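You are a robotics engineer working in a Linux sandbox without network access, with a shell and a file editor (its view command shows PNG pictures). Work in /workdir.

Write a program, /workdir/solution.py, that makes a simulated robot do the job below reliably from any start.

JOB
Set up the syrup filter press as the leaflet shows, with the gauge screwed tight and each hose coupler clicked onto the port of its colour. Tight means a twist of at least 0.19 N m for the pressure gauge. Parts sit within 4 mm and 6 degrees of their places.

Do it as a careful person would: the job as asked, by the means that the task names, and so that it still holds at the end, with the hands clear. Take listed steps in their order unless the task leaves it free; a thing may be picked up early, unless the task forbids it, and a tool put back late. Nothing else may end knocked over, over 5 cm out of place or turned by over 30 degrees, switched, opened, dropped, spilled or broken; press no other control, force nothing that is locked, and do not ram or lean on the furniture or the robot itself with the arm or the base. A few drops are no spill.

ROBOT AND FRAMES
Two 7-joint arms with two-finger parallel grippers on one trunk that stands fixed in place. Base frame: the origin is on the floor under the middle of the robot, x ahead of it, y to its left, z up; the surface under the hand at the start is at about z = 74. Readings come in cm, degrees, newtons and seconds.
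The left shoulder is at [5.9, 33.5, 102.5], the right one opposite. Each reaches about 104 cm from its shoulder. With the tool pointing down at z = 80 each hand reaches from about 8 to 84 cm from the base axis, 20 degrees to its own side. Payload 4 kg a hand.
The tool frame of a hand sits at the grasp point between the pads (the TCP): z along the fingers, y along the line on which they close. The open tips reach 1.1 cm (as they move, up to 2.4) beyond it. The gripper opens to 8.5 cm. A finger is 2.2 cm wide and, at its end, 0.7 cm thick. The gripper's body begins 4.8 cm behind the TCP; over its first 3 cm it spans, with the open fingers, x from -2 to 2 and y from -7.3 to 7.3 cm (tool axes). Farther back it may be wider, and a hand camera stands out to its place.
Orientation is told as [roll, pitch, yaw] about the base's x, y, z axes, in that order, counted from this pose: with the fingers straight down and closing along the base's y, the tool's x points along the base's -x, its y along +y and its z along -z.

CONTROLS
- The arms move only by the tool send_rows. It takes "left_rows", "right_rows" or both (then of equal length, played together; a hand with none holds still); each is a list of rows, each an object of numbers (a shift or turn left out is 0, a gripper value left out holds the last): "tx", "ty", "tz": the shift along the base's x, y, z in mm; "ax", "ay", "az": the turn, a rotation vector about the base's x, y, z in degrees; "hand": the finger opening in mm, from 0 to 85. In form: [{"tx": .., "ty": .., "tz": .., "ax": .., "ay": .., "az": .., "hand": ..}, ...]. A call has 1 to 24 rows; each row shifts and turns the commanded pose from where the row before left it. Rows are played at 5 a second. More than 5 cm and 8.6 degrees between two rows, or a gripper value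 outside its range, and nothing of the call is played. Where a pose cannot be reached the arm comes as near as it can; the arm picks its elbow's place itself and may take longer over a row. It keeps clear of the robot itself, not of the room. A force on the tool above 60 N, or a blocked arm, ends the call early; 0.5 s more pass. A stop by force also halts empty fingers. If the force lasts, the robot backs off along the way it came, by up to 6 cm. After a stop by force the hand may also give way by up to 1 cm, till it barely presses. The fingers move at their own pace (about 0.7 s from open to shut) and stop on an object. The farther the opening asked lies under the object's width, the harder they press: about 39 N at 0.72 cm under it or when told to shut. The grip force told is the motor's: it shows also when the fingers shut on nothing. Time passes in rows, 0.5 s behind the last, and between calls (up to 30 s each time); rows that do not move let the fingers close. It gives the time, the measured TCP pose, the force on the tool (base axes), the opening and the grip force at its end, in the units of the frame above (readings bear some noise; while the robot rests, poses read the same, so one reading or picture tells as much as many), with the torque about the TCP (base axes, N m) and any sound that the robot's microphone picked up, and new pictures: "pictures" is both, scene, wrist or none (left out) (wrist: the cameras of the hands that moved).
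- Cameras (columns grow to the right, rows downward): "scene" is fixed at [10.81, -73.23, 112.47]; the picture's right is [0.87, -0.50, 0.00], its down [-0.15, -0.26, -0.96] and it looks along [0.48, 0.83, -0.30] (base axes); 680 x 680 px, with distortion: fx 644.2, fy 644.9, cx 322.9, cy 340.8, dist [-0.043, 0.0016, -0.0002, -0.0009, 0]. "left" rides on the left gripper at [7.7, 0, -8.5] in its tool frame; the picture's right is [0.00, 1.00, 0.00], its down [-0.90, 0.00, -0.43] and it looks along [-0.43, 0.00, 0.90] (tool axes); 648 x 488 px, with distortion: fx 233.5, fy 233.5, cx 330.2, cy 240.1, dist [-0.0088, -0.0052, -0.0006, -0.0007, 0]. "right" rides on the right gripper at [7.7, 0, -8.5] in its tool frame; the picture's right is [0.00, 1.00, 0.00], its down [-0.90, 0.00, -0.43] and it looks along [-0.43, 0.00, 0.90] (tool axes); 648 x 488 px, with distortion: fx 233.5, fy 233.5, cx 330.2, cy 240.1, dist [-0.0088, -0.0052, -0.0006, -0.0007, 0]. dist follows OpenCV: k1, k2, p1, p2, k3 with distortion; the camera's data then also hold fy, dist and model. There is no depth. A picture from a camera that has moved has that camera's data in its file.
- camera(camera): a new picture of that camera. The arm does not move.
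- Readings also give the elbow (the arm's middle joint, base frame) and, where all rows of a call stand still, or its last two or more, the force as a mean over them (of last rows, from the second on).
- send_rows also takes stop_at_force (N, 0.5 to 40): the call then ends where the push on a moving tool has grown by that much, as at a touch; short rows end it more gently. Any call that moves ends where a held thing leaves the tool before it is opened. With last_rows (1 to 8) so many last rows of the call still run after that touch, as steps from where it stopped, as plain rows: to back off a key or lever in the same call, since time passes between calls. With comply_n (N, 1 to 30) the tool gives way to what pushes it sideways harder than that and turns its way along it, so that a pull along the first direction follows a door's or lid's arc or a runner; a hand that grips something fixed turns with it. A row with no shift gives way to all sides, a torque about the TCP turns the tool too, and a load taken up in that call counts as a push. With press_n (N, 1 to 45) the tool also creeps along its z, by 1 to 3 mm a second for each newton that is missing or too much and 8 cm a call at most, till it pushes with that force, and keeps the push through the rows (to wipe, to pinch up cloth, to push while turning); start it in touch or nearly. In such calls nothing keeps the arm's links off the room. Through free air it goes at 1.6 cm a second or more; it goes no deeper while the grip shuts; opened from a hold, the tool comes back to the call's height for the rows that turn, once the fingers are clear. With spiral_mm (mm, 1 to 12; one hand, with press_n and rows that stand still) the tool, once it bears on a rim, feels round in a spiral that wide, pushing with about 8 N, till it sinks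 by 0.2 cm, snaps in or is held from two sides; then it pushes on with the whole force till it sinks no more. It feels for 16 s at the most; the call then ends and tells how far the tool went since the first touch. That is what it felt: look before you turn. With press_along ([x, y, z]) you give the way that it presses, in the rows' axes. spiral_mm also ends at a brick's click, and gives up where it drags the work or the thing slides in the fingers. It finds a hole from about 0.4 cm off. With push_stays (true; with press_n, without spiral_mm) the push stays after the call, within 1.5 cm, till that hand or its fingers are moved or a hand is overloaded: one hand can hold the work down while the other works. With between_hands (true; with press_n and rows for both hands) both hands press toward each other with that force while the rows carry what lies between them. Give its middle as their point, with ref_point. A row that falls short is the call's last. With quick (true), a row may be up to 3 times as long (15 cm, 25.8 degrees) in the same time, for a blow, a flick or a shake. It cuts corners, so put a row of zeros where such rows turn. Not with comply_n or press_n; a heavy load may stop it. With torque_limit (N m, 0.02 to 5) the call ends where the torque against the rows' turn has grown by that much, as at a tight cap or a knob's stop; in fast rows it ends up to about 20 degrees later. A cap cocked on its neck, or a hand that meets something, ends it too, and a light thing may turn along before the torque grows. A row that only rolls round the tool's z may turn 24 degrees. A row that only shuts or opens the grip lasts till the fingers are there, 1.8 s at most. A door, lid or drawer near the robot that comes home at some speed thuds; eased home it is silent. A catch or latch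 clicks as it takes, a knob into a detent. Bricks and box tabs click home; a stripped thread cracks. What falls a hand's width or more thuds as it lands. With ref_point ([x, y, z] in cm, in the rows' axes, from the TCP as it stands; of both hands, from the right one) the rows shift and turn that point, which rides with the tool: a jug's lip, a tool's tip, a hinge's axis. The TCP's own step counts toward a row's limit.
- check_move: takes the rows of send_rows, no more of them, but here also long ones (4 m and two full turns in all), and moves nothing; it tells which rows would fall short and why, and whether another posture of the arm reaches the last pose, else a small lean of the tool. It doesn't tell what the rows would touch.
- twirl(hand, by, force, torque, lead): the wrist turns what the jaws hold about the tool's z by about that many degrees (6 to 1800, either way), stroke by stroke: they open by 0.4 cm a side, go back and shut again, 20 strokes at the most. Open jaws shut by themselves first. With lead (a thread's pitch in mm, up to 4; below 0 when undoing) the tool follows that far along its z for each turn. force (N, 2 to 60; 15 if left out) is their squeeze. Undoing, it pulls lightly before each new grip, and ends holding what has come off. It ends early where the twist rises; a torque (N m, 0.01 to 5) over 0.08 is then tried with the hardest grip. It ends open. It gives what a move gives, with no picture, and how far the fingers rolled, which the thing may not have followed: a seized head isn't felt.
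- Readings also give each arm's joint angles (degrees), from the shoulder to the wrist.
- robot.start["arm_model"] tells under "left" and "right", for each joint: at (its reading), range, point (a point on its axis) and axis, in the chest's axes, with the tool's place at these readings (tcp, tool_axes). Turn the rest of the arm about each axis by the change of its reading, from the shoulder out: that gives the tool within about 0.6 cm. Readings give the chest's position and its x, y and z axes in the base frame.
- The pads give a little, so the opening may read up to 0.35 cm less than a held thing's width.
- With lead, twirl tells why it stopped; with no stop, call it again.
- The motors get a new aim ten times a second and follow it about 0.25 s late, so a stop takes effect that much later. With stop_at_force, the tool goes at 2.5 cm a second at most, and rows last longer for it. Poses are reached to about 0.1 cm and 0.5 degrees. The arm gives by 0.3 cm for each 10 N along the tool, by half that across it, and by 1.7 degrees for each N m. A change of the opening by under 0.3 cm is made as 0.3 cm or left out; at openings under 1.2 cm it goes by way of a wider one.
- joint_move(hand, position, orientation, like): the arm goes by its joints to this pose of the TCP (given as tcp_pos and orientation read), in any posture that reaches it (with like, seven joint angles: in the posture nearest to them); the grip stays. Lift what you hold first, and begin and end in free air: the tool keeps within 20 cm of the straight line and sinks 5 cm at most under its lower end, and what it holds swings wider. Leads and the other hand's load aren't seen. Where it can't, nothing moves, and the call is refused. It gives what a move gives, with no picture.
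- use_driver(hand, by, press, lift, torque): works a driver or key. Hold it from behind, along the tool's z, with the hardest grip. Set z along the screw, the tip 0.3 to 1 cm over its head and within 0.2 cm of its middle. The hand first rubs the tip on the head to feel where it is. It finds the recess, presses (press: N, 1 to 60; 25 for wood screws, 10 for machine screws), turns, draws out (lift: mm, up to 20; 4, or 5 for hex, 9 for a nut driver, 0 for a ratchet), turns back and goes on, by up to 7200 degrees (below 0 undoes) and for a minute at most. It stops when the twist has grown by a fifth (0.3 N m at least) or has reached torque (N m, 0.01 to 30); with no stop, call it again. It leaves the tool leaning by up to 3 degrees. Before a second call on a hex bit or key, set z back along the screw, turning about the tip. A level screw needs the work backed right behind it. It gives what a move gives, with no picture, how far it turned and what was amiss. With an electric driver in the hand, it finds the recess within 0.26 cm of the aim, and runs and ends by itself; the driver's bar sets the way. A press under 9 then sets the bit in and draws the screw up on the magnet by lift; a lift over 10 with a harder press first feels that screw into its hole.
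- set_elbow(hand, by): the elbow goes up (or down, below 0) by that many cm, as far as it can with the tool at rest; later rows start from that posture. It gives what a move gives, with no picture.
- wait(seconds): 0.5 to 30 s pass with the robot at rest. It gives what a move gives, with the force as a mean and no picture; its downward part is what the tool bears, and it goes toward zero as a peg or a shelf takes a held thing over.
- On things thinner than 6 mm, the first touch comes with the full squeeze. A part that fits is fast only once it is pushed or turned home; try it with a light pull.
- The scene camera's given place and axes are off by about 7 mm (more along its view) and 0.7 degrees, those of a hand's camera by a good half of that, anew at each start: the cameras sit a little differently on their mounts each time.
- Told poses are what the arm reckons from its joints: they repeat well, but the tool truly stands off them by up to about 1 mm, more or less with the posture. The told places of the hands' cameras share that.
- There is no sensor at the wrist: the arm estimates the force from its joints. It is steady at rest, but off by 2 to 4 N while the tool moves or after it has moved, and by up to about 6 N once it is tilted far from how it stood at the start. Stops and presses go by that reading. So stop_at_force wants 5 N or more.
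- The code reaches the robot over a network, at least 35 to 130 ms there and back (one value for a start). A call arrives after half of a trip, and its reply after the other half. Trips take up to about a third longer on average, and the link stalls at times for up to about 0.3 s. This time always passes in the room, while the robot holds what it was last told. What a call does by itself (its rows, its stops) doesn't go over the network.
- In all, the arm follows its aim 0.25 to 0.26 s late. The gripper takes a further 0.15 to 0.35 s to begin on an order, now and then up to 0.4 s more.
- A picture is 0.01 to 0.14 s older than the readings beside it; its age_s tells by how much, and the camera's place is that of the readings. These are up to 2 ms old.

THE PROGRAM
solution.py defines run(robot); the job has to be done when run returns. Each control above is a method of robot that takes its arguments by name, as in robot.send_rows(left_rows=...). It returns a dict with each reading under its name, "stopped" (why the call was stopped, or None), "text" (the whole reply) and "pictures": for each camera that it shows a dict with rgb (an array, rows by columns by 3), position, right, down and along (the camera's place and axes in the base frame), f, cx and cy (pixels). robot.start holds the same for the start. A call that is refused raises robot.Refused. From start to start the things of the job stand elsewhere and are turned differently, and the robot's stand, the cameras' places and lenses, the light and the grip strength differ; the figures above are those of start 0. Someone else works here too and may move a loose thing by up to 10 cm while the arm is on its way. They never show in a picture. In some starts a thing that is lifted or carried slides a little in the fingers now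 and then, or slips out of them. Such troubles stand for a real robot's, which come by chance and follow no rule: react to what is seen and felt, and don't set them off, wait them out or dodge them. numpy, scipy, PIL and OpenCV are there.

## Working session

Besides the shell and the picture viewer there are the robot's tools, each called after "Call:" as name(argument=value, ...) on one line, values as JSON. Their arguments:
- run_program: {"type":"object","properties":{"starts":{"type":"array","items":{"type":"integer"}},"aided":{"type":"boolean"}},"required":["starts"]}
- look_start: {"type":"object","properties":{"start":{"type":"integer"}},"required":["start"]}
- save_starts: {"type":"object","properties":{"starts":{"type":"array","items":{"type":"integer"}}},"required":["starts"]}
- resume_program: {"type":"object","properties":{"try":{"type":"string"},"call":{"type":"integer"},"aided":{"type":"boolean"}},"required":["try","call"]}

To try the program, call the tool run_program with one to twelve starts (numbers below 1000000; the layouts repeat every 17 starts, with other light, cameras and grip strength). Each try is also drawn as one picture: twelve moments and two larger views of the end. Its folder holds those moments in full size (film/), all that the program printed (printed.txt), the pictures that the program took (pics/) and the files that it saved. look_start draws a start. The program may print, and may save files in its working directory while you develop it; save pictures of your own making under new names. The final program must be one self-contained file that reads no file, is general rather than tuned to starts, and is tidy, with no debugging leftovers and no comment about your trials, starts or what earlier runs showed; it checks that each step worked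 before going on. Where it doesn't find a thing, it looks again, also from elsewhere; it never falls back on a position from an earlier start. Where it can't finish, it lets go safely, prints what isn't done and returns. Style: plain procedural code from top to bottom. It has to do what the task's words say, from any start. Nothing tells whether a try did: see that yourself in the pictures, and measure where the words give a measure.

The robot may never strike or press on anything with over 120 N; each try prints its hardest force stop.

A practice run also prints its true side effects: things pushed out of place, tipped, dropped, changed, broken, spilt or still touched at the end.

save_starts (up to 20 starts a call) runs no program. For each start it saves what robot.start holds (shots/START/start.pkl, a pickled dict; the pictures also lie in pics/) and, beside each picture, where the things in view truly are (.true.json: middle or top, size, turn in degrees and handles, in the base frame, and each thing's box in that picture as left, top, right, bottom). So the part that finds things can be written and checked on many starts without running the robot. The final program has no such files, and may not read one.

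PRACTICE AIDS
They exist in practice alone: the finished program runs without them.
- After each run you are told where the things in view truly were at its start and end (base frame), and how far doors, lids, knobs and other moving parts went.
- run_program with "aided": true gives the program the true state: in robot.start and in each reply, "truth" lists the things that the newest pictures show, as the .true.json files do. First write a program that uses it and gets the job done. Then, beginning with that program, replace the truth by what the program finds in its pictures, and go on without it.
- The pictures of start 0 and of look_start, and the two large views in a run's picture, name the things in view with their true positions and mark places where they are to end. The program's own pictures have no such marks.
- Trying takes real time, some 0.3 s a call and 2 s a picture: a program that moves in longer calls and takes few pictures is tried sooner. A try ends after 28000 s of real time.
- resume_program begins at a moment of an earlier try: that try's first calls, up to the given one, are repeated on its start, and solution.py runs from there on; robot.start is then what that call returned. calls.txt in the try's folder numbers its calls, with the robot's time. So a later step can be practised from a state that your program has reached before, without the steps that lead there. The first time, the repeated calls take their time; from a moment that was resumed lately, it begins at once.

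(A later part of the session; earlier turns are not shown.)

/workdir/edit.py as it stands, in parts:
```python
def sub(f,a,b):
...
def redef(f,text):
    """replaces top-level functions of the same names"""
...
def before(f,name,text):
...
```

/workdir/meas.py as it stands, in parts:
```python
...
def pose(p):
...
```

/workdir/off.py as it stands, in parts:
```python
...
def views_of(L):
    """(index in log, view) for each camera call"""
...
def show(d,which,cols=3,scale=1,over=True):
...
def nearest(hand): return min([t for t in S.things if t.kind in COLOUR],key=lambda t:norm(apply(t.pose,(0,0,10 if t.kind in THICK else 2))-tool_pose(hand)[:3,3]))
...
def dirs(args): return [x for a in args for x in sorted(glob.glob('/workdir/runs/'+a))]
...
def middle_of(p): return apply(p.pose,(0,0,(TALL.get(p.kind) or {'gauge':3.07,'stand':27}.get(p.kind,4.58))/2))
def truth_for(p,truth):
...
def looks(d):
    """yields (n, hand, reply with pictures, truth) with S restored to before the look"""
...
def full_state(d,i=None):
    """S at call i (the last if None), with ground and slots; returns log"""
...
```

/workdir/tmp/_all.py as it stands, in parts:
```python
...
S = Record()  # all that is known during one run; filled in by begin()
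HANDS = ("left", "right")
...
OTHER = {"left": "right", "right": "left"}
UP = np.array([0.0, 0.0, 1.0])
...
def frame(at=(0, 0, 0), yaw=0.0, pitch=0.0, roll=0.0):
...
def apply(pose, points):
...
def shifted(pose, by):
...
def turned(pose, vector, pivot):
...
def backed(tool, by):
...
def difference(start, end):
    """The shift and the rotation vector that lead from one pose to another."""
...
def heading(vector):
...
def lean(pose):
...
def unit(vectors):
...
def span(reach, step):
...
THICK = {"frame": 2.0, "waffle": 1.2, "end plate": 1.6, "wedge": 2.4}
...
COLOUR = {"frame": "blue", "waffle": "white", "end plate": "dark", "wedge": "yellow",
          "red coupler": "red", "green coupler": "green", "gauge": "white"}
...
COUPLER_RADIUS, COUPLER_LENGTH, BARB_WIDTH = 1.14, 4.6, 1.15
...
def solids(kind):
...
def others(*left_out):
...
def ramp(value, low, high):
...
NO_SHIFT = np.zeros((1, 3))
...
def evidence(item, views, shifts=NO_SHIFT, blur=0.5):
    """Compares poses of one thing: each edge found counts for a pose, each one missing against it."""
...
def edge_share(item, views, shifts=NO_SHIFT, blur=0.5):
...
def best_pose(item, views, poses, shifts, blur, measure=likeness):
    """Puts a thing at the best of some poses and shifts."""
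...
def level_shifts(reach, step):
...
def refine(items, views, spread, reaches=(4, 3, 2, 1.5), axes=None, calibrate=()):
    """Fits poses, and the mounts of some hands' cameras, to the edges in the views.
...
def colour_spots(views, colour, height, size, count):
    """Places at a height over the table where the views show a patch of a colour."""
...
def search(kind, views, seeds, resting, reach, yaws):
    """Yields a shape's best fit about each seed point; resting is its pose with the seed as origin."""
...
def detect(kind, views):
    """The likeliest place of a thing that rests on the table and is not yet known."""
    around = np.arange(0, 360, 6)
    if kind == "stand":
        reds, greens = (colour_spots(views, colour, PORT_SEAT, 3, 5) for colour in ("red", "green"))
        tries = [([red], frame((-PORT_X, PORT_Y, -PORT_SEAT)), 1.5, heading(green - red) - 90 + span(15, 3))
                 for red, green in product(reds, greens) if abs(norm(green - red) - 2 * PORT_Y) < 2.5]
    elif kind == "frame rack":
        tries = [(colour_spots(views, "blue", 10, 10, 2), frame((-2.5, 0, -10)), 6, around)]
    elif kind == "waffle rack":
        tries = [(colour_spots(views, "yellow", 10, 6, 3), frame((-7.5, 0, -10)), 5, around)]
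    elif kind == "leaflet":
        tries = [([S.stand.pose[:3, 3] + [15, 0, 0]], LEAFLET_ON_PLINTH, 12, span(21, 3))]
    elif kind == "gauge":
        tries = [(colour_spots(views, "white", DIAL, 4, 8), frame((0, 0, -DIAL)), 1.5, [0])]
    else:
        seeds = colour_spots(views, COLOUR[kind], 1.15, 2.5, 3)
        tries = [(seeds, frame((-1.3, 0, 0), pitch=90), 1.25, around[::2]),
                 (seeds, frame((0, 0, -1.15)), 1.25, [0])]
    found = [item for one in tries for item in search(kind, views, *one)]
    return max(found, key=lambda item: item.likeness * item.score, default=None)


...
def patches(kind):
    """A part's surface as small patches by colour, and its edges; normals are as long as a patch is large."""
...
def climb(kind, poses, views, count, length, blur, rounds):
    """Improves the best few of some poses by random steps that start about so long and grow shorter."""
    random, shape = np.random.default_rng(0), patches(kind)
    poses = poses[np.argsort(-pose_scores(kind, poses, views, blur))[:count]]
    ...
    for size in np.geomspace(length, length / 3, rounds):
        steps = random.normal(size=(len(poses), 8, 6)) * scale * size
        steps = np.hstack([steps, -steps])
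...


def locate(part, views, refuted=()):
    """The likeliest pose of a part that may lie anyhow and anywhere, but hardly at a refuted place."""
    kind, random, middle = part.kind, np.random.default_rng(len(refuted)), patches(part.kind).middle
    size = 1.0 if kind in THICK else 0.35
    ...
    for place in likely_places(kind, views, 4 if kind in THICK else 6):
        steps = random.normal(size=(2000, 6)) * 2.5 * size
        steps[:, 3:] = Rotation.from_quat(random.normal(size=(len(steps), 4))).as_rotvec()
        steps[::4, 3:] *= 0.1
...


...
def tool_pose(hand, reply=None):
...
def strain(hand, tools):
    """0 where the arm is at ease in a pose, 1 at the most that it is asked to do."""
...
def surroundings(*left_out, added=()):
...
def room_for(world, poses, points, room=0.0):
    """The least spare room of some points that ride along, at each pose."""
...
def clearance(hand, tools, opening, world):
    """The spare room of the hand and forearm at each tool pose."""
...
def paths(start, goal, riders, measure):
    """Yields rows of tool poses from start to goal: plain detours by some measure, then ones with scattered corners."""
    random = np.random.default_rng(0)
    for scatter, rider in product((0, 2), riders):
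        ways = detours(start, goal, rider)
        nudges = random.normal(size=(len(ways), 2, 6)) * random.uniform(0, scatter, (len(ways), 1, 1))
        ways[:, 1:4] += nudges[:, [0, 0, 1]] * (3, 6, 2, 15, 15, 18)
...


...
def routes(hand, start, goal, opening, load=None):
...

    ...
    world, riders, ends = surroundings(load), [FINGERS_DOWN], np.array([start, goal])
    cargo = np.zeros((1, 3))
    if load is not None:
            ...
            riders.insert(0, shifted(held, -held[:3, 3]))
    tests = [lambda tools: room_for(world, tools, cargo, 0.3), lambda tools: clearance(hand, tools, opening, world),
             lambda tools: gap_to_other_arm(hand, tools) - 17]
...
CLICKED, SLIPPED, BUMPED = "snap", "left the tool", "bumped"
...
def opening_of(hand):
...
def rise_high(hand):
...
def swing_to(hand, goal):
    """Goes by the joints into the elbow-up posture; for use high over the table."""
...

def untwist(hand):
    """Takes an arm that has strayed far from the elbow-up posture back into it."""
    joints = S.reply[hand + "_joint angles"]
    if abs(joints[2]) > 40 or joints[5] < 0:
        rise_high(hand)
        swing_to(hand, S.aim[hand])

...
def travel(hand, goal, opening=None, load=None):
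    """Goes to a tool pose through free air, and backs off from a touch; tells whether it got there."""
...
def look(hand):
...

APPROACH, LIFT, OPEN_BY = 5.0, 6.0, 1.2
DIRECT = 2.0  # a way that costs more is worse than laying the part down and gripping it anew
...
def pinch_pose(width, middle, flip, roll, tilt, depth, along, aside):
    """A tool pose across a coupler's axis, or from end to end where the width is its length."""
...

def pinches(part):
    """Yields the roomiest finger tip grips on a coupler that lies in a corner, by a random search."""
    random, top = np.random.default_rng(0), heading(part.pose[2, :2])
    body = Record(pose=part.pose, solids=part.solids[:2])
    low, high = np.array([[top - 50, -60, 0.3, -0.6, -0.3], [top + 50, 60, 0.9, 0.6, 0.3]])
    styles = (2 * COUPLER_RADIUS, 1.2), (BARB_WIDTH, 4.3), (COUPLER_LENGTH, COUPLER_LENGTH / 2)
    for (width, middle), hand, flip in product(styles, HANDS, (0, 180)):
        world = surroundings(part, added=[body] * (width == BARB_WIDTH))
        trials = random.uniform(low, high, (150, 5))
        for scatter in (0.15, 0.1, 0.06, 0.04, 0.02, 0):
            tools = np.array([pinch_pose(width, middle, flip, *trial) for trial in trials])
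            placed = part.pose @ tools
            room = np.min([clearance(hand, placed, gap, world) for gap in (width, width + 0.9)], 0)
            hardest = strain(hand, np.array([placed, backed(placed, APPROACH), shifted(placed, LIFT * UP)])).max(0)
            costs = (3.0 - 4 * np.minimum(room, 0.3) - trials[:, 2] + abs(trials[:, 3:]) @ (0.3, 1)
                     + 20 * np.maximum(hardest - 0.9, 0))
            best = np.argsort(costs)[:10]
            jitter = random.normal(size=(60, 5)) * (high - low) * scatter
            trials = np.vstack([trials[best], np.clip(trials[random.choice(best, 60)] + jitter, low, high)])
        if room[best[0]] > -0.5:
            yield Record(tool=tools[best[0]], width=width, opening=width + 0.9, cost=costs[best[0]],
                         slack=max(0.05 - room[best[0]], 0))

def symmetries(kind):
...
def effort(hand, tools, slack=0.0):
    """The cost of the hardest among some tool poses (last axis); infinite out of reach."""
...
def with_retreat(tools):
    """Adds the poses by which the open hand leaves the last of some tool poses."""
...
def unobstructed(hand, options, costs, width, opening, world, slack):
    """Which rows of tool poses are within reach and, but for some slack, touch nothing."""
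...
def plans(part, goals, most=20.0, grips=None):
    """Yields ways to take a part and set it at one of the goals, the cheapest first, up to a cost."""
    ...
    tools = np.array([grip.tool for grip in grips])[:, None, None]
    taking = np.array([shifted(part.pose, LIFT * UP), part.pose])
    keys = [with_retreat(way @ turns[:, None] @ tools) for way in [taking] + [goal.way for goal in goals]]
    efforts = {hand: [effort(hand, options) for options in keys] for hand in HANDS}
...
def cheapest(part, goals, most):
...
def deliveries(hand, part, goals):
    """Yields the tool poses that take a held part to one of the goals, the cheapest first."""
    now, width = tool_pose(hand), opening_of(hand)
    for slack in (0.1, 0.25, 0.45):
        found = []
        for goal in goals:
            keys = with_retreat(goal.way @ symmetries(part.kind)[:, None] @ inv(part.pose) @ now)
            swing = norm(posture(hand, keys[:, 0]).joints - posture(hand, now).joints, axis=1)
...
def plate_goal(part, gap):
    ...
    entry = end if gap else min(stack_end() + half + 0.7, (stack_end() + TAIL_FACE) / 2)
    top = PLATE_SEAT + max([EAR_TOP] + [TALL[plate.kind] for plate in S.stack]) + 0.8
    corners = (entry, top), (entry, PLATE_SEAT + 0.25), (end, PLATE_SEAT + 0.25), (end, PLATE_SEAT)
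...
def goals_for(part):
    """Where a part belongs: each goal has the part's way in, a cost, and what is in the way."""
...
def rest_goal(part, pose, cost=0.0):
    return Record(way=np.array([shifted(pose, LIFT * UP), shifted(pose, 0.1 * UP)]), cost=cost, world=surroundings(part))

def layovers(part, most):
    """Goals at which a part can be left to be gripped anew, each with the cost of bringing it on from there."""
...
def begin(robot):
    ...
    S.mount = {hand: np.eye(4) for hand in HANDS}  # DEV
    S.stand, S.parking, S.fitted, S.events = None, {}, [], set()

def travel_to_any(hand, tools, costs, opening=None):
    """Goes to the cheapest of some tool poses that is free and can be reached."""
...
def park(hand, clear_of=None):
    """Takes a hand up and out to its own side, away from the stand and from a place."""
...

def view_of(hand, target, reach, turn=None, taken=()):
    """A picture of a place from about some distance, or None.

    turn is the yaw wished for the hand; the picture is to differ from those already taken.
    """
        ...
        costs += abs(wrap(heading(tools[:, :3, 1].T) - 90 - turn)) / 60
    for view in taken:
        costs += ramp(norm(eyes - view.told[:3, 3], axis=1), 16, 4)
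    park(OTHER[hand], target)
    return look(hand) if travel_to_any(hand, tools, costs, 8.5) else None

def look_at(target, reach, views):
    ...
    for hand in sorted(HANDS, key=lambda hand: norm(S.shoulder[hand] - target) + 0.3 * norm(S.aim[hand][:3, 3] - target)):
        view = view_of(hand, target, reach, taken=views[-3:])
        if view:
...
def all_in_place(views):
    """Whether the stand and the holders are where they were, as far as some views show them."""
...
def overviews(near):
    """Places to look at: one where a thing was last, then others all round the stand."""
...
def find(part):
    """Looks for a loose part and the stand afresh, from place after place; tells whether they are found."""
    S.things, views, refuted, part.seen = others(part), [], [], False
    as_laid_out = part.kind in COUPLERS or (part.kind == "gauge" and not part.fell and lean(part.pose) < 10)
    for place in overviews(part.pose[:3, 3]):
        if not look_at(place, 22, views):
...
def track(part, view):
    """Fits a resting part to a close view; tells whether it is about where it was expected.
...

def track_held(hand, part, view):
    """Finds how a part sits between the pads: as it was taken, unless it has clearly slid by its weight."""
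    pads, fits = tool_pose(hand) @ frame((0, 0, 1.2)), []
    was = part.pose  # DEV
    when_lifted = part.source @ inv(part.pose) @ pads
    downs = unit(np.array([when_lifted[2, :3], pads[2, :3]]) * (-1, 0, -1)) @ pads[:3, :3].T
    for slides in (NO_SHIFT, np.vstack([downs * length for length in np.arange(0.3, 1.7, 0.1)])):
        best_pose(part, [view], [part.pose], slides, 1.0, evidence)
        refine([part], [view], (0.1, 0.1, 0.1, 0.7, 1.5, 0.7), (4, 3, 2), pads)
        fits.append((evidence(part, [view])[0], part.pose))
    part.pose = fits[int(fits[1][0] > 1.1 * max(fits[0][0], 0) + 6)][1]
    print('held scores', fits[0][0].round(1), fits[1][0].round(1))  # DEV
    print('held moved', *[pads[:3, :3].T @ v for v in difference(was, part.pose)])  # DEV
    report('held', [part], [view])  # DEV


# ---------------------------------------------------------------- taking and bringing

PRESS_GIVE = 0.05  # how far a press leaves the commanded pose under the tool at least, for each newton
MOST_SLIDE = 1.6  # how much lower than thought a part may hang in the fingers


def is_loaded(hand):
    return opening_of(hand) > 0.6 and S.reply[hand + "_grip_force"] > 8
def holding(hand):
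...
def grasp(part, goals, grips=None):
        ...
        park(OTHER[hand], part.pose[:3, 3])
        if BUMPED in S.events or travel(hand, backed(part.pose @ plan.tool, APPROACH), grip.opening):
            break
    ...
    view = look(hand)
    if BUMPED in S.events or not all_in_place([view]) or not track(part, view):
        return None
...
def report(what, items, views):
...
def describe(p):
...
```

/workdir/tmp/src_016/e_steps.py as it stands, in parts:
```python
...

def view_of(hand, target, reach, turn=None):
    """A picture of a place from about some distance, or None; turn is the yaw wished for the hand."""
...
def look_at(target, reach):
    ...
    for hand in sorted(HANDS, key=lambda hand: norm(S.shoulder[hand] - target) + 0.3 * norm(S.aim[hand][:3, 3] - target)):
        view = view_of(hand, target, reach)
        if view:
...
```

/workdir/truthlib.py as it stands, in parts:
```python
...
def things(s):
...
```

```bash
cd /workdir && ./py - <<'E'
from off import *
for i in (312,318,324):
    L=full_state('runs/025_start63',i)
    part=[t for t in S.things if t.kind=='red coupler']
    if not part:
        V=dict(views_of(L)); p=detect('red coupler',[V[j] for j in V if j<=i][-2:]); track(p,V[i]); S.things.append(p); part=[p]
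    part=part[0]; t0=time.time()
    G=layovers(part,1.8); print(i,'direct',cheapest(part,goals_for(part),20),'plain',cheapest(part,G,20),len(G),round(time.time()-t0))
    P=list(pinches(part)); print('   ',[(round(g.width,1),round(float(g.cost),1),round(float(g.slack),2),(part.pose@g.tool)[:3,2].round(2), [float(strain(h,part.pose@g.tool).round(2)) for h in HANDS]) for g in P])
    print('   ',[describe(p) for p in islice(plans(part,G,grips=P),2)],round(time.time()-t0))
    print('   ',[(g.way[-1][:2,3].round(),round(g.cost,1)) for g in G][::6])
show('runs/025_start63',[312,324],cols=2)
E
grep -A12 'PLAN red coupler r4.6' runs/025_start63/printed.txt | sed 's/ T \[[^]]*\]//; s/send_ //; s/right hand out of reach, approached as far as the arm can//' | cut -c1-200
```

```text
track red coupler [ 80.8  -17.27  75.15 -89.73   6.93  85.58] edge 0.58 col 1.0
312 direct inf plain inf 24 3
    [(4.6, 2.7, 0.0, array([ 0.37, -0.06, -0.93]), [2.1, 0.81]), (4.6, 3.3, 0.17, array([ 0.43, -0.09, -0.9 ]), [1.79, 0.0])]
    [] 11
    [(array([86., 34.]), np.float64(10.9)), (array([90., 34.]), np.float64(2.3)), (array([55., 30.]), np.float64(2.2)), (array([59., 30.]), np.float64(2.4))]
track red coupler [ 80.76 -17.27  75.15 -89.74   6.82  85.65] edge 0.58 col 1.0
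318 direct inf plain inf 24 3
    [(4.6, 2.7, 0.0, array([ 0.35, -0.08, -0.93]), [2.15, 0.83]), (4.6, 3.3, 0.34, array([ 0.44, -0.05, -0.9 ]), [1.92, 0.19])]
    ['r4.6/87g:5.7', 'r4.6/87g:5.8'] 11
    [(array([86., 34.]), np.float64(10.9)), (array([90., 34.]), np.float64(2.3)), (array([55., 30.]), np.float64(2.2)), (array([59., 30.]), np.float64(2.4))]
324 direct inf plain inf 24 3
    [(4.6, 2.9, 0.04, array([ 0.35, -0.08, -0.93]), [2.15, 0.82]), (4.6, 3.4, 0.31, array([ 0.45, -0.03, -0.89]), [1.93, 0.25])]
    ['r4.6/87gs0.04:5.9', 'r4.6/87gs0.04:6.0'] 11
    [(array([86., 34.]), np.float64(10.9)), (array([90., 34.]), np.float64(2.3)), (array([55., 30.]), np.float64(2.2)), (array([59., 30.]), np.float64(2.4))]
PLAN red coupler r4.6/87gs0.04:5.9
   #326 676.4 r  [76.84, -17.85, 84.52] [-13.1, 7.4, 148.9] F [-1.0, -0.8, 1.1] w 5.51 q [12, 57, 7, 53, -13, 56, -33]
   #327 680.0 r  [77.34, -17.4, 87.45] [9.2, 13.2, -133.9] F [-1.3, 0.2, 1.2] w 5.51 q [10, 55, -5, 52, 6, 57, 30]
   #328 683.2 r  [77.93, -16.94, 87.47] [14.1, -12.7, -54.3] F [-0.6, -0.4, 0.5] w 5.51 q [8, 56, -18, 53, 26, 56, 99]
   #329 686.1 r  [78.37, -16.63, 81.42] [-2.9, -20.7, -4.4] F [-1.1, -1.2, 1.5] w 5.51 q [8, 61, -23, 56, 39, 51, 138]
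   #330 687.2 set_e r {'by': 30} [78.37, -16.65, 81.44] [-2.9, -20.7, -4.4] F [-1.5, -0.5, 0.1] w 5.51 q [10, 60, -17, 56, 33, 50, 140] : row 1
   #331 camera right
track red coupler [ 80.85 -17.26  75.15 -89.83   5.59  86.44] edge 0.39 col 1.0
   #332 690.7 r {'stop_at_force': 10} [80.01, -17.06, 76.73] [-2.9, -20.7, -3.6] F [-1.2, 0.7, 0.9] w 5.51 q [10, 66, -15, 53, 32, 47, 142]
   #333 692.4 r  [80.01, -17.07, 76.76] [-2.9, -20.7, -3.6] F [-1.2, 0.7, 1.0] w 4.62 q [10, 66, -15, 53, 32, 47, 142]
   #334 694.4 r  [80.05, -17.1, 82.78] [-2.9, -20.7, -3.6] F [-2.7, -1.1, 0.9] w 4.62 q [10, 62, -17, 51, 31, 53, 145]
   #336 699.3 r  [68.31, -1.89, 96.07] [-1.0, -24.5, 6.6] F [-0.2, -0.3, 1.3] w 4.62 q [21, 44, -21, 65, 32, 55, 138]
   #337 703.3 r  [61.77, 30.2, 96.11] [-2.8, -35.9, 30.0] F [-0.6, -0.1, 0.9] w 4.62 q [50, 62, -21, 33, 42, 59, 141]
```

View /workdir/tmp/s.png

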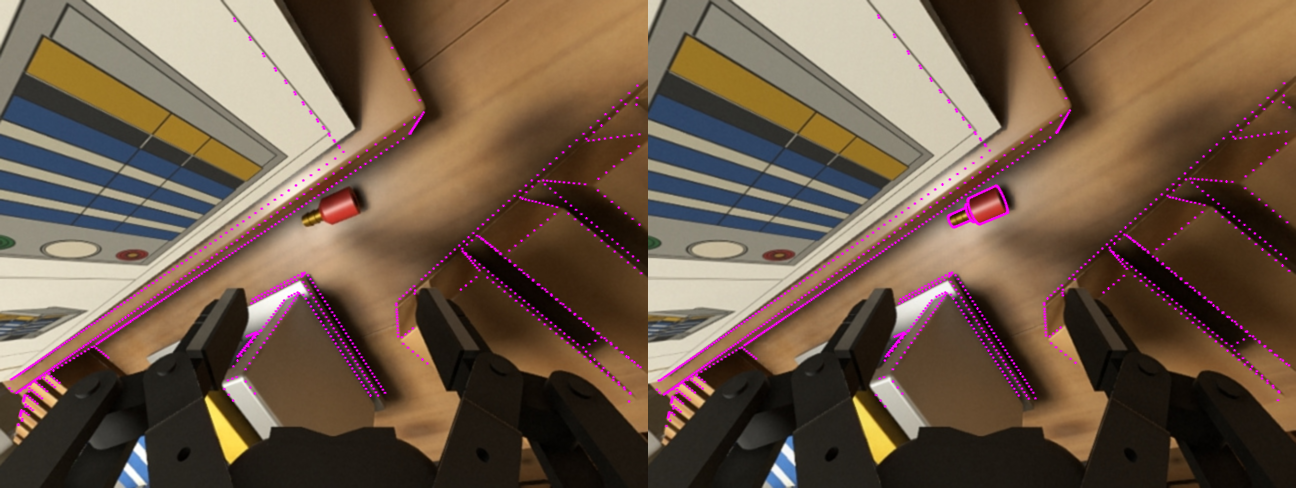

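```bash
cd /workdir && ./py - <<'E'
from off import *
for i in (312,):
    L=full_state('runs/025_start63',i)
    V=dict(views_of(L)); p=detect('red coupler',[V[j] for j in V if j<=i][-2:]); track(p,V[i]); S.things.append(p); part=p
    G=layovers(part,1.8)
    P=list(pinches(part)); W=surroundings(part)
    for g in P:
        keys=with_retreat(np.array([shifted(part.pose, LIFT * UP), part.pose])@g.tool)
        print(g.slack,clearance('right',keys,g.width,W),clearance('right',keys,g.opening,W),strain('right',keys))
        for goal in G[::3]:
            k=with_retreat(goal.way@symmetries(part.kind)[:,None]@g.tool); e=effort('right',k); print('    ',goal.way[-1][:2,3].round(),np.isfinite(e).sum(),len(unobstructed('right',k,e,g.width,g.opening,goal.world,g.slack)))
E
```

```text
track red coupler [ 80.8  -17.27  75.15 -89.73   6.93  85.58] edge 0.58 col 1.0
0 [ 0.07  0.07 -0.14 -0.07] [ 0.06  0.06 -0.11 -0.08] [0.89 0.81 0.81 0.8 ]
     [86. 34.] 0 0
     [88. 32.] 0 0
     [90. 34.] 0 0
     [88. 36.] 0 0
     [55. 30.] 5 1
     [57. 28.] 4 0
     [59. 30.] 7 1
     [57. 32.] 4 2
0.16505436286116398 [-0.03 -0.05 -0.56 -0.56] [-0.04 -0.12 -0.59 -0.47] [0. 0. 0. 0.]
     [86. 34.] 0 0
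     [88. 32.] 0 0
     [90. 34.] 0 0
     [88. 36.] 0 0
     [55. 30.] 5 1
     [57. 28.] 2 0
     [59. 30.] 4 2
     [57. 32.] 5 1
```

```bash
cd /workdir && cp -r src tmp/src_025 && cat edit.py && python - <<'E'
from edit import *
# deliveries
sub('d_plan','''    now, width = tool_pose(hand), opening_of(hand)
    for slack''','''    now, width = tool_pose(hand), opening_of(hand)
    grips = symmetries(part.kind)[:, None] @ inv(part.pose) @ now
    for slack''')
sub('d_plan','with_retreat(goal.way @ symmetries(part.kind)[:, None] @ inv(part.pose) @ now)','with_retreat(goal.way @ grips)')
sub('d_plan','APPROACH, LIFT, OPEN_BY = 5.0, 6.0, 1.2','APPROACH, LIFT, OPEN_BY = 5.0, 7.5, 1.2')
sub('d_plan','''for plate in S.stack]) + 0.8''','''for plate in S.stack]) + 2.0''')
redef('d_plan','''def pinches(part):
    """Yields the roomiest finger tip grips on a coupler that lies in a corner, by a random search."""
    top, body = heading(part.pose[2, :2]), Record(pose=part.pose, solids=part.solids[:2])
    low, high = np.array([[top - 50, -60, 0.3, -0.6, -0.3], [top + 50, 60, 0.9, 0.6, 0.3]])
    styles = (2 * COUPLER_RADIUS, 1.2), (BARB_WIDTH, 4.3), (COUPLER_LENGTH, COUPLER_LENGTH / 2)
    for (width, middle), hand, flip in product(styles, HANDS, (0, 180)):
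        world = surroundings(part, added=[body] * (width == BARB_WIDTH))
        trials = S.random.uniform(low, high, (150, 5))
        for scatter in (0.15, 0.1, 0.06, 0.04, 0.02, 0):
            tools = np.array([pinch_pose(width, middle, flip, *trial) for trial in trials])
            keys = with_retreat(way_down_to(part.pose) @ tools[:, None])
            room = np.min([clearance(hand, keys[:, key], width + gap, world)
                           for key, gap in ((1, 0), (1, 0.9), (2, 0.9), (3, 0.9))], 0)
            costs = (3.0 - 4 * np.minimum(room, 0.3) - trials[:, 2] + abs(trials[:, 3:]) @ (0.3, 1)
                     + 20 * np.maximum(strain(hand, keys).max(1) - 0.9, 0))
            best = np.argsort(costs)[:10]
            jitter = S.random.normal(size=(60, 5)) * (high - low) * scatter
            trials = np.vstack([trials[best], np.clip(trials[S.random.choice(best, 60)] + jitter, low, high)])
        if room[best[0]] > -0.5:
            yield Record(tool=tools[best[0]], width=width, opening=width + 0.9, cost=costs[best[0]],
                         slack=max(0.1 - room[best[0]], 0))
''')
before('d_plan','with_retreat','''def way_down_to(pose):
    return np.array([shifted(pose, LIFT * UP), pose])
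''')
sub('d_plan','''    taking = np.array([shifted(part.pose, LIFT * UP), part.pose])
    keys = [with_retreat(way @ turns[:, None] @ tools) for way in [taking] + [goal.way for goal in goals]]''','''    ways = [way_down_to(part.pose)] + [goal.way for goal in goals]
    keys = [with_retreat(way @ turns[:, None] @ tools) for way in ways]''')
sub('d_plan','''way=np.array([shifted(pose, LIFT * UP), shifted(pose, 0.1 * UP)]), cost''','''way=way_down_to(shifted(pose, 0.1 * UP)), cost''')
# random
sub('c_arm','''    random = np.random.default_rng(0)
    for scatter''','''    for scatter''')
sub('c_arm','nudges = random.normal(size=(len(ways), 2, 6)) * random.uniform','nudges = S.random.normal(size=(len(ways), 2, 6)) * S.random.uniform')
sub('b_wsearch','random, shape = np.random.default_rng(0), patches(kind)','shape = patches(kind)')
sub('b_wsearch','steps = random.normal(size=(len(poses), 8, 6))','steps = S.random.normal(size=(len(poses), 8, 6))')
sub('b_wsearch','kind, random, middle = part.kind, np.random.default_rng(len(refuted)), patches(part.kind).middle','kind, middle = part.kind, patches(part.kind).middle')
sub('b_wsearch','steps = random.normal(size=(2000, 6))','steps = S.random.normal(size=(2000, 6))')
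sub('b_wsearch','from_quat(random.normal','from_quat(S.random.normal')
sub('e_steps','''S.stand, S.parking, S.fitted, S.events = None, {}, [], set()''','''S.stand, S.parking, S.fitted, S.events, S.eyes = None, {}, [], set(), []
    S.random = np.random.default_rng(0)''')
# cargo margin
sub('c_arm','room_for(world, tools, cargo, 0.3)','room_for(world, tools, cargo, 1.3)')
sub('c_arm','cargo = np.zeros((1, 3))','cargo = -3 * UP[None]')
# twisted
redef('c_arm','''def untwist(hand):
    """Takes an arm that has strayed far from the elbow-up posture back into it."""
    if is_twisted(hand, 40):
        rise_high(hand)
        swing_to(hand, S.aim[hand])
''')
before('c_arm','untwist','''def is_twisted(hand, by):
    joints = S.reply[hand + "_joint angles"]
    return abs(joints[2]) > by or joints[5] < 0
''')
before('c_arm','look','''def reach_for(hand, goal, opening):
    """Travels with the empty hand, and once more if the arm has got twisted on its way."""
    return travel(hand, goal, opening) and (not is_twisted(hand, 85) or travel(hand, goal, opening))
''')
sub('f_steps','if BUMPED in S.events or travel(hand, backed(','if BUMPED in S.events or reach_for(hand, backed(')
sub('f_steps','''    if BUMPED in S.events or not all_in_place([view]) or not track(part, view):''','''    if BUMPED in S.events or not all([all_in_place([view]), track(part, view)]):''')
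# eyes
sub('e_steps','def view_of(hand, target, reach, turn=None, taken=()):','def view_of(hand, target, reach, turn=None):')
sub('e_steps','the picture is to differ from those already taken.','the picture is to differ from the last few.')
sub('e_steps','''    for view in taken:
        costs += ramp(norm(eyes - view.told[:3, 3], axis=1), 16, 4)
    park(OTHER[hand], target)
    return look(hand) if travel_to_any(hand, tools, costs, 8.5) else None''','''    for eye in S.eyes[-4:]:
        costs += ramp(norm(eyes - eye, axis=1), 16, 4)
    park(OTHER[hand], target)
    if not travel_to_any(hand, tools, costs, 8.5):
        return None
    view = look(hand)
    S.eyes.append(view.told[:3, 3])
    return view''')
sub('e_steps','view_of(hand, target, reach, taken=views[-3:])','view_of(hand, target, reach)')
sub('e_steps','''    """Looks for a loose part and the stand afresh, from place after place; tells whether they are found."""
    S.things, views, refuted, part.seen = others(part), [], [], False
''','''    """Looks from place after place till a loose part and the stand are both seen; tells whether they are."""
    views, refuted = [], []
    if not part.seen:
        S.things = others(part)
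''')
sub('e_steps','for place in overviews(part.pose[:3, 3]):','for place in overviews((S.stand if part.seen else part).pose[:3, 3]):')
# both ends of a coupler
sub('b_vision','''        tries = [(seeds, frame((-1.3, 0, 0), pitch=90), 1.25, around[::2]),
                 (seeds, frame((0, 0, -1.15)), 1.25, [0])]''','''        tries = [(seeds, frame((-1.3, 0, 0), pitch=90), 1.25, yaws) for yaws in np.split(np.arange(0, 360, 10), 3)]
        tries.append((seeds, frame((0, 0, -1.15)), 1.25, [0]))''')
E
cat t_held.py t_small.py
```

```text
def sub(f,a,b):
    f='/workdir/src/'+f+'.py' if '.' not in f else f
    s=open(f).read(); assert s.count(a)==1,(f,a,s.count(a)); open(f,'w').write(s.replace(a,b))
def redef(f,text):
    """replaces top-level functions of the same names"""
    import re
    f='/workdir/src/'+f+'.py'; s=open(f).read()
    for block in re.split(r'\n\n\n(?=\S)',text.strip('\n')):
        name=re.search(r'^def (\w+)',block,re.M).group(1)
        m=re.search(r'^(@.*\n)?def '+name+r'\(.*\n(?:(?:[ \t].*)?\n)*?(?=\n\n\S|\Z)',s,re.M)
        assert m,name
        s=s[:m.start()]+block+'\n'+s[m.end():]
    open(f,'w').write(s)
def before(f,name,text):
    import re
    f='/workdir/src/'+f+'.py'; s=open(f).read()
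    m=re.search(r'^(@.*\n)?def '+name+r'\(',s,re.M); assert m,name
    open(f,'w').write(s[:m.start()]+text.strip('\n')+'\n\n\n'+s[m.start():])
def drop(f,name):
    import re
    f='/workdir/src/'+f+'.py'; s=open(f).read()
    m=re.search(r'^(@.*\n)?def '+name+r'\(.*\n(?:(?:[ \t].*)?\n)*',s,re.M); assert m,name
    open(f,'w').write(s[:m.start()]+s[m.end():])
from off import *
import off, io, contextlib
res=[]
for d in dirs(sys.argv[1:]):
    for n,h,mk,truth in looks(d):
        if not holding(h): continue
        p=nearest(h); t=truth_for(p,truth)
        if t is None or abs(t['tilt']-lean(p.pose))>30: continue
        e0=middle_of(p)-t['centre']; v=mk(); b=io.StringIO()
        with contextlib.redirect_stdout(b): track_held(h,p,v)
        e=middle_of(p)-t['centre']; res.append((p.kind,norm(e0),norm(e)))
        if norm(e)>0.3 or norm(e0)>0.45 or abs(t['tilt']-lean(p.pose))>2.5: print(d[-11:],n,p.kind,'before',e0,'after',e,'tilt',t['tilt'],lean(p.pose).round(1),b.getvalue().split('\n')[0][:30], '<<<' if norm(e)>.3 else '')
for k in COLOUR: a=np.array([r[1:] for r in res if r[0]==k]); print(k,len(a),a.mean(0),a.max(0))
from off import *
def cases(runs):
    for d in runs:
        L=load(d); begin(Fake(L[0][3])); restore(L[-1][4]); S.things=[t for t in S.things if t.kind not in FITTINGS]
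        T={}
        for e in L:
            for t in e[3].get('truth') or []:
                if 'coupler' in t['name']: T[tuple(t['centre'])]=t
        V=views_of(L)
        for t in T.values():
            c=np.array(t['centre']); P=frame((*c[:2],75.14),t['yaw'])@frame((-2.3,0,0),0,90)
            kind=max(COUPLERS,key=lambda k:colour_share(thing(k,P),[v for _,v in V])[0])
            for i,v in V:
                pts=apply(P,[(-.6,0,z) for z in (0.2,1,2,3,4.4)])
                if in_sight(v,pts,gather(S.things+[v.gripper])).all() and norm(v.told[:3,3]-c)<45: yield d,i,v,kind,P
if __name__=='__main__':
    bad=n=0; t0=time.time(); ims=[]
    for d,i,v,kind,P in cases(sys.argv[1:]):
        it=detect(kind,[v]); tr=thing(kind,P); refine([tr],[v],(.2,.2,0,0,0,2),(2,2,1.5))
        e=norm(apply(it.pose,2.3*UP)-apply(P,2.3*UP)); a=np.degrees(np.arccos(min(1,it.pose[:3,2]@P[:3,2]))); n+=1; b=e>.5 or a>12; bad+=b
        print(d,i,kind[:3],round(norm(v.told[:3,3]-P[:3,3])),'err',round(e,2),round(a),'score',round(it.score,2),'| found',edge_share(it,[v]),evidence(it,[v]),'true',edge_share(tr,[v]),evidence(tr,[v]),'BAD'*int(b))
        if b: ims.append(draw(v,[it],7,(apply(P,2.3*UP),190)))
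    print(bad,'of',n,round(time.time()-t0),'s')
    if ims: sheet(ims[:12],'tmp/s.png',4)
```

```bash
cd /workdir && python - <<'E'
from edit import *
sub('c_arm','cargo = -3 * UP[None]','cargo = np.zeros((1, 3))')
redef('f_steps','''def track_held(hand, part, view):
    """Finds how a part sits between the pads: as it was taken, unless it has clearly slid down or even swung."""
    def fit(swings, shifts):
        poses = [turned(taken, angle * pads[:3, 1], pads[:3, 3]) for angle in swings]
        best_pose(part, [view], poses, shifts @ pads[:3, :3].T, 1.0, evidence)
        refine([part], [view], (0.1, 0.1, 0.1, 0.7, 1.5, 0.7), (4, 3, 2), pads)
        return Record(pose=part.pose, score=max(evidence(part, [view])[0], 0), share=edge_share(part, [view])[0])

    taken, pads = part.pose, tool_pose(hand) @ frame((0, 0, 1.2))
    when_lifted = part.source @ inv(taken) @ pads
    downs = unit(np.array([when_lifted[2, :3], pads[2, :3]]) * (-1, 0, -1))
    best, slid = fit([0], NO_SHIFT), fit([0], np.vstack([downs * length for length in np.arange(0.3, 1.7, 0.1)]))
    if slid.score > 1.1 * best.score + 6:
        best = slid
    if best.share < (0.5 if part.kind in THICK else 0.28):
        swung = fit(span(36, 4), level_shifts(3, 0.15)[:, [0, 2, 1]])
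        print('NOTE swung?', best.score, best.share, swung.score, swung.share)  # DEV
        if swung.score > 1.3 * best.score + 6 and swung.share > best.share + 0.12:
            best = swung
    part.pose = best.pose
    print('held moved', *[pads[:3, :3].T @ v for v in difference(taken, part.pose)])  # DEV
    report('held', [part], [view])  # DEV
''')
E
./py - <<'E'
from off import *
import io, contextlib
for d in dirs(['025*','024*','020*']):
    for n,h,mk,truth in looks(d):
        if not holding(h): continue
        p=nearest(h); v=mk(); b=io.StringIO(); t0=time.time()
        with contextlib.redirect_stdout(b): track_held(h,p,v)
        if 'swung' in b.getvalue():
            t=truth_for(p,truth) if truth else None
            L=b.getvalue().split('\n'); print(d[-11:],n,p.kind,[round(float(x),2) for x in L[0].split()[2:]],L[1][10:],*([middle_of(p)-t['centre'],t['tilt'],lean(p.pose).round()] if t else []),round(time.time()-t0,1))
E
```

```text
025_start69 129 waffle [0.0, 0.0, 106.83, 0.72]  [1.91 0.08 2.18] [-0.25  7.9   0.19] 0.1
025_start69 134 waffle [0.0, 0.0, 105.23, 0.7]  [1.71 0.02 2.28] [-0.11  7.83  0.16] 0.1
025_start69 139 waffle [0.0, 0.0, 107.87, 0.73]  [1.73 0.05 2.16] [-0.14  7.52  0.18] 0.1
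025_start69 148 waffle [0.0, 0.0, 90.99, 0.6]  [ 4.66 -0.31  1.72] [ 1.16 23.98 -0.99] 0.1
025_start69 151 waffle [19.87, 0.23, 101.14, 0.82]  [ 4.05 -0.08  1.5 ] [ 0.29 19.64  0.13] 0.1
025_start69 154 waffle [31.17, 0.29, 101.0, 0.83]  [ 3.57 -0.02 -0.27] [ 0.04 16.59  0.3 ] 0.2
025_start69 157 waffle [25.84, 0.24, 102.52, 0.82]  [ 3.57 -0.02 -1.85] [ 0.1  16.79 -0.04] 0.2
025_start69 162 waffle [26.26, 0.24, 100.1, 0.81]  [ 3.51  0.04 -1.85] [-0.01 16.54 -0.1 ] 0.1
025_start69 167 waffle [26.34, 0.24, 103.7, 0.82]  [ 3.54 -0.04 -1.84] [ 0.13 16.65  0.02] 0.1
025_start72 50 waffle [38.97, 0.44, 11.72, 0.24]  [0.06 0.16 0.  ] [-0.52  0.11  0.17] 0.1
025_start72 108 waffle [17.88, 0.27, 17.49, 0.29]  [0.11 0.07 0.05] [-0.11  0.4  -0.08] 0.1
025_start72 162 waffle [29.7, 0.39, 14.29, 0.27]  [0.07 0.06 0.04] [-0.2   0.15  0.03] 0.1
024_start55 74 waffle [37.66, 0.46, 37.66, 0.46]  [ 0.06 -0.04  0.03] [0.07 0.1  0.23] [ 0.05  0.01 -0.01] 0 0.0 0.1
024_start55 131 waffle [28.65, 0.38, 25.03, 0.38]  [0.03 0.04 0.03] [-0.01  0.08 -0.07] [-0.05  0.04  0.01] 0 0.0 0.1
024_start55 185 waffle [38.82, 0.47, 36.42, 0.46]  [0.06 0.03 0.03] [ 0.12  0.1  -0.1 ] [0.02 0.01 0.02] 0 0.0 0.1
020_start10 294 end plate [29.15, 0.49, 29.15, 0.49]  [-0.01 -0.04 -0.01] [-0.22  0.09  0.15] [-0.01 -0.14  0.04] 88 90.0 0.1
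/020_start2 92 frame [38.3, 0.4, 69.57, 0.74]  [0.06 0.06 0.74] [ 0.17  4.53 -0.29] [-0.   -0.07  0.09] 85 85.0 0.1
/020_start2 120 frame [48.25, 0.48, 83.32, 0.77]  [0.88 0.05 1.04] [-0.23  6.96  0.05] [ 0.07 -0.1   0.05] 6 7.0 0.2
/020_start4 198 waffle [32.91, 0.44, 33.4, 0.42]  [ 0.09 -0.02  0.06] [-0.06  0.37 -0.15] [ 0.06 -0.06  0.1 ] 0 0.0 0.1
/020_start4 295 waffle [32.24, 0.41, 33.65, 0.42]  [0.14 0.06 0.05] [-0.08  0.48 -0.27] [ 0.02 -0.14  0.03] 0 1.0 0.1
/020_start4 301 waffle [33.12, 0.41, 33.97, 0.42]  [0.06 0.06 0.02] [-0.14  0.22 -0.01] [ 0.07 -0.09 -0.  ] 0 0.0 0.1
/020_start8 232 frame [115.09, 0.49, 115.09, 0.49]  [-0.01 -0.03 -0.03] [-0.02  0.41  0.17] [ 0.04  0.02 -0.05] 78 78.0 0.2
/020_start8 324 end plate [56.37, 0.47, 56.37, 0.47]  [0.03 0.01 0.01] [ 0.03 -0.01 -0.13] [-0.02  0.06 -0.03] 0 0.0 0.1
```

```bash
cd /workdir && cat t_plan.py t_route.py | head -70; (OMP_NUM_THREADS=1 ./py t_nook.py 5 6 11 12 14 16 > tmp/nook.txt 2>&1 &) ; time OMP_NUM_THREADS=1 ./py t_plan.py 0 1 2 3 4 5 6 7 8 9 10 11 12 13 14 15 16 2>&1 | cut -c1-330; cat tmp/nook.txt | cut -c1-250
```

```text
from off import *
for s in map(int,sys.argv[1:]):
    truth_world(s); S.ground=cv2.convexHull(np.vstack([apply(t.pose, skin(t.solids, 30)) for t in S.things])[:,:2].astype(np.float32)); out=[]; t0=time.time()
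    for k in STACK:
        part=min([t for t in others(*S.stack) if t.kind==k],key=lambda t:norm(t.pose[:3,3]-S.stand.pose[:3,3]))
        p=next(plans(part,goals_for(part)),None); d=describe(p) if p else 'NONE'
        if p and p.goal.cost:
            part.pose=p.goal.way[-1]; p=next(plans(part,goals_for(part)[:1]),None); d+='>'+(describe(p) if p else 'NONE')
        part.pose=goals_for(part)[0].way[-1]
        S.stack.append(part)
        if not p or p.cost>1 or '>' in d: out.append(f'{len(S.stack)}={d}')
    out.append('|')
    for part in [t for t in S.things if t.kind in COUPLERS]:
        for part.kind in COUPLERS:
            p=next(plans(part,goals_for(part),DIRECT),None); t1=time.time()
            if not p: G=layovers(part,1.8); p=next(plans(part,G),None) or next(plans(part,G,grips=list(pinches(part))),None); out.append(f'[{len(G)} {time.time()-t1:.0f}s]')
            out.append(describe(p) if p else 'NONE')
    out.append('|')
    for part in [t for t in S.things if t.kind=='gauge']:
        p=next(plans(part,goals_for(part)),None); out.append(describe(p) if p else 'NONE')
    print(s,*out,round(time.time()-t0),flush=True)
"""replays the loaded travels of runs with the present route planner"""
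from off import *
tot=[]
for d in dirs(sys.argv[1:]):
    E=[(n,name,k,{a:b for a,b in r.items() if a!='pictures'},st) for n,name,k,r,st in entries(d)]
    begin(Fake(E[0][3])); out=[]; ground=None
    for i,(n,name,k,r,st) in enumerate(E):
        if ground is None and len(st['things'])>12:
            restore(st); ground=cv2.convexHull(np.vstack([apply(t.pose, skin(t.solids, 30)) for t in S.things])[:,:2].astype(np.float32)); S.ground=ground
        h='left' if 'left_rows' in k else 'right'
        if name=='check_move' and i>2 and E[i-2][1]=='send_rows' and E[i-2][2].get(h+'_rows',[{}])[0].get('hand')==0 and E[i-1][3][h+'_grip_width']>0.6 and E[i-1][3][h+'_grip_force']>8:
            j=i+1
            while E[j][1]=='check_move': j+=1
            while E[j+1][1]=='send_rows': j+=1
            if E[j][3]['stopped']: continue
            restore(st); S.reply=E[i-1][3]; load=nearest(h); t0=time.process_time()
            tools=next(routes(h,tool_pose(h),tool_pose(h,E[j][3]),opening_of(h),load),None); t=time.process_time()-t0
            if tools is None: out.append(load.kind[0]+':NONE'); continue
            dx=tools[:,0,3]-S.stand.pose[0,3]
            out.append(f"{load.kind[0]}:z{tools[:,2,3].max():.0f},x{dx.min():.0f}..{dx.max():.0f},n{len(tools)},{t:.1f}s"); tot.append((load.kind in THICK,tools[:,2,3].max(),len(tools),t))
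    print(d.split('/')[-1],*out,flush=True)
tot=np.array(tot); print(tot[tot[:,0]>0].mean(0),tot[tot[:,0]==0].mean(0),tot.max(0))
0 | r2.3/60:1.1 l2.3/60:1.6 r2.3/60:1.1 r2.3/50:1.1 | l4.2/10:0.8 3
1 | l2.3/-70:1.2 l2.3/-70:1.2 l2.3/-80:1.2 l2.3/-70:1.3 | r4.2/30:0.8 2
2 | r2.3/60:1.1 r2.3/50:1.1 r2.3/70:1.2 l2.3/80:1.4 | r4.2/20:0.8 3
3 | l2.3/-80:1.3 [12 5s] l2.3/100g:2.4 l2.3/-70:1.2 l2.3/-70:1.2 | l4.2/0:0.8 8
4 1=l2.0/30:1.3 2=r1.2/20:1.2 3=l2.0/20g:2.1>l3.0/20:0.7 4=r1.2/20g:2.0>l3.0/20:1.1 5=l3.0/30:1.5 6=r1.2/20g:2.8>l3.0/10:0.9 7=l3.0/50:1.4 8=l3.0/-70:1.4 9=r2.4/30:1.7 | r2.3/80:1.2 r2.3/60:1.1 r2.3/80:1.0 r2.3/70:1.0 | l4.2/40:0.9 3
5 | l2.3/-70:1.3 l2.3/-70:1.3 [12 20s] r1.1/84gs0.08:5.1 [12 22s] r1.1/87gs0.01:5.0 | l4.2/10:0.8 45
6 | [12 20s] l4.6/83gs0.17:4.2 [12 21s] l4.6/82gs0.07:4.2 l2.3/-80:1.3 l2.3/-80:1.2 | l4.2/10:0.8 45
7 1=r2.0/60:1.0 2=r3.0/50:1.6 3=l2.0/20g:2.1>r3.0/60:0.8 4=r3.0/50:1.6 5=l2.0/20g:2.2>r3.0/60:0.8 6=r3.0/40:1.8 7=l2.0/20g:2.3>r3.0/50:0.7 8=l3.0/30:1.2 | r2.3/90:1.2 l2.3/80:1.5 r2.3/90:1.4 [36 5s] l2.3/-90g:4.2 | l4.2/30:0.9 9
8 | r2.3/50:1.1 l2.3/-60:1.2 [12 5s] l2.3/100g:2.5 l2.3/-80:1.8 | r4.2/30:0.9 8
9 | r2.3/50:1.2 r2.3/50:1.4 r2.3/50:1.2 r2.3/50:1.4 | l4.2/-20:0.9 2
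10 | [12 3s] r2.3/90g:3.1 r2.3/-90:1.8 [24 8s] l2.3/80g:2.7 r2.3/-90:1.9 | l4.2/0:0.8 13
11 | [24 22s] l1.1/-91g:4.3 [24 22s] l1.1/-90g:4.1 l2.3/-70:1.2 r2.3/50:1.1 | r4.2/10:0.8 47
12 2=r1.2/20:1.4 3=l2.0/20g:2.1>r3.0/50:0.7 4=r3.0/50:1.7 5=l2.0/30g:2.3>r3.0/50:0.7 6=r3.0/70:1.2 7=l3.0/30g:2.4>r3.0/50:0.7 8=l3.0/30:1.2 | [24 20s] r4.6/87g:5.1 [24 19s] r4.6/95gs0.19:5.2 r2.3/-90:1.3 [12 2s] l2.3/100g:2.8 | l4.2/20:0.9 45
13 | l2.3/-50:1.3 l2.3/-50:1.3 [12 2s] l2.3/110g:3.0 l2.3/80:1.8 | r4.2/0:0.8 5
14 | [12 19s] l4.6/90g:3.5 [12 19s] l4.6/90g:3.4 [12 2s] l2.3/110g:3.6 [12 3s] l2.3/110g:3.6 | l4.2/10:0.9 47
15 | [12 4s] r2.3/-90g:3.8 r2.3/-90:1.8 r2.3/-70:1.4 r2.3/-70:1.4 | r4.2/10:0.8 6
16 | l2.3/-90:1.8 l2.3/80:1.5 [12 16s] r1.1/-77gs0.28:5.2 [12 16s] r1.1/-79gs0.18:4.8 | l4.2/-40:1.0 33
5 direct inf plain inf 12 6
    [(2.3, 3.7, 0.26, 1.7), (1.1, 3.9, 0.35, 4.9), (1.1, 4.2, 0.39, 4.9), (1.1, 2.8, 0.08, 4.6), (1.1, 3.6, 0.31, 4.4)]
    ['r1.1/84gs0.08:5.0', 'r1.1/84gs0.08:5.3'] 24
6 direct inf plain inf 12 5
    [(1.1, 3.5, 0.28, 3.8), (1.1, 4.2, 0.54, 4.3), (4.6, 2.8, 0.15, 2.3), (4.6, 3.0, 0.12, 2.3), (4.6, 2.8, 0.17, 2.3), (4.6, 3.5, 0.31, 2.2)]
    ['l4.6/83gs0.17:4.2', 'l4.6/83gs0.15:4.2'] 21
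11 direct inf plain inf 24 8
    [(2.3, 4.7, 0.53, 1.8), (1.1, 4.6, 0.56, 4.0), (1.1, 2.4, 0.0, 4.8), (1.1, 3.9, 0.34, 4.0), (4.6, 2.9, 0.11, 2.3), (4.6, 3.7, 0.28, 2.3), (4.6, 3.3, 0.27, 2.2), (4.6, 3.6, 0.29, 2.2)]
    ['l1.1/-91g:4.3', 'l1.1/-91g:4.3'] 23
12 direct inf plain inf 24 3
    [(2.3, 4.7, 0.59, 1.2), (1.1, 4.2, 0.46, 4.0), (1.1, 4.0, 0.36, 3.9), (4.6, 2.3, 0.0, 2.3), (4.6, 3.0, 0.19, 2.3)]
    ['r4.6/87g:5.1', 'r4.6/96gs0.19:5.3'] 19
14 direct inf plain inf 12 3
    [(2.3, 2.6, 0.05, 0.9), (2.3, 2.4, 0.05, 1.2), (2.3, 2.5, 0.0, 0.6), (2.3, 2.4, 0.08, 1.2), (1.1, 1.6, 0.0, 4.3), (1.1, 1.8, 0.0, 4.4), (1.1, 1.7, 0.0, 4.3), (1.1, 1.6, 0.0, 4.3), (4.6, 1.5, 0.0, 2.3), (4.6, 1.4, 0.0, 2.3), (4.6, 1.5, 0.0, 2.3), 
    ['l4.6/90g:3.5', 'l4.6/90g:3.6'] 19
16 direct inf plain inf 12 3
    [(1.1, 3.4, 0.25, 4.9), (1.1, 3.6, 0.28, 4.4), (4.6, 4.2, 0.49, 2.2), (4.6, 4.4, 0.56, 2.2), (4.6, 4.4, 0.54, 2.2)]
    ['r1.1/-77gs0.28:5.2', 'r1.1/-77gs0.28:5.3'] 18
real	5m25.328s
user	5m10.248s
sys	0m14.159s
```

```bash
cd /workdir && cat > t_flip.py <<'E'
"""re-runs the coupler detection on the logged overview + close view pairs"""
from off import *
import io, contextlib
for d in dirs(sys.argv[1:]):
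    txt=open(d+'/printed.txt').read().split('\n'); want={}
    for i,l in enumerate(txt):
        if l.startswith('found') and 'coupler' in l:
            cams=lambda ls:[int(x.split()[0][1:]) for x in ls if ' camera ' in x]
            want[cams(txt[:i])[-1],cams(txt[i:])[0]]=' '.join(l.split()[1:3])
    want=dict(list(want.items())[:5]); V={}; out=[]
    for n,h,mk,truth in looks(d):
        if any(n in w for w in want): V[n]=mk()
        for (a,b),kind in want.items():
            if b==n:
                vs=[V[a],V[b]]; seeds=colour_spots(vs,COLOUR[kind],1.15,2.5,3)
                f=detect(kind,vs); flip=list(search(kind,vs,[apply(f.pose,1.3*UP)],frame((-1.3,0,0),pitch=90),0.75,heading(f.pose[:3,2])+180+span(10,5)))[0]
                t=truth_for(f,truth) if truth else None
                out.append(f"{n}:{f.likeness*f.score/(flip.likeness*flip.score+.01):.1f}"+(f"/{norm(middle_of(f)-t['centre']):.1f}" if t else '')+('U' if lean(f.pose)<10 else ''))
    print(d[-11:],*out,flush=True)
E
(OMP_NUM_THREADS=1 ./py t_flip.py '024*' > tmp/a.txt 2>&1 &); OMP_NUM_THREADS=1 ./py t_flip.py '025*'; sleep 10; cat tmp/a.txt
```

```text
025_start63 301:9.0 309:1.9 312:4.0 318:4.1 324:3.7
025_start64 262:1.6 306:3.1
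025_start65 203:4.5 233:3.7 266:6.0 293:2.3
025_start66 203:2.6 230:2.6 265:2.2
025_start67 202:3.3 234:2.1 262:6.0
025_start68 258:1.5 293:1.4 314:1.3 332:1.2 351:1.2
025_start69 283:13.3 321:3.6
025_start70 200:10.7 236:4.5
025_start71 202:1.8 238:1.8
025_start72 265:4.8 302:2.4
025_start73 203:3.2 258:2144.3 279:3.3 313:4.4
025_start74 206:2.7 238:2.8 277:4.9
024_start51 207:1.5/0.2 246:2.0/0.1
024_start52 205:5.6/0.2 241:2.5/0.2
024_start53 201:12.1/0.1 237:5.0/0.1 260:12.4/0.1
024_start54 205:2.8/0.1 247:2.8/0.1
024_start55 273:3.0/0.1 315:1.9/0.1
024_start56 206:4.0/0.2 249:1931.0/0.1 270:4.4/0.3
024_start57 207:2.2/0.1 230:5.0/0.4 255:2.8/0.1 288:7.2/0.1 310:3.0/0.1
024_start58 356:4.6/0.1 393:1.8/0.1 419:1.7/0.1
024_start59 204:5.3/0.1 235:9.1/0.1
024_start60 202:3.9/0.1 244:4.0/0.1
024_start61 202:2.5/0.1 228:2.7/0.1 261:3.0/0.1
024_start62 197:2.1/0.1 236:2.5/0.1 273:2.9/0.1
```

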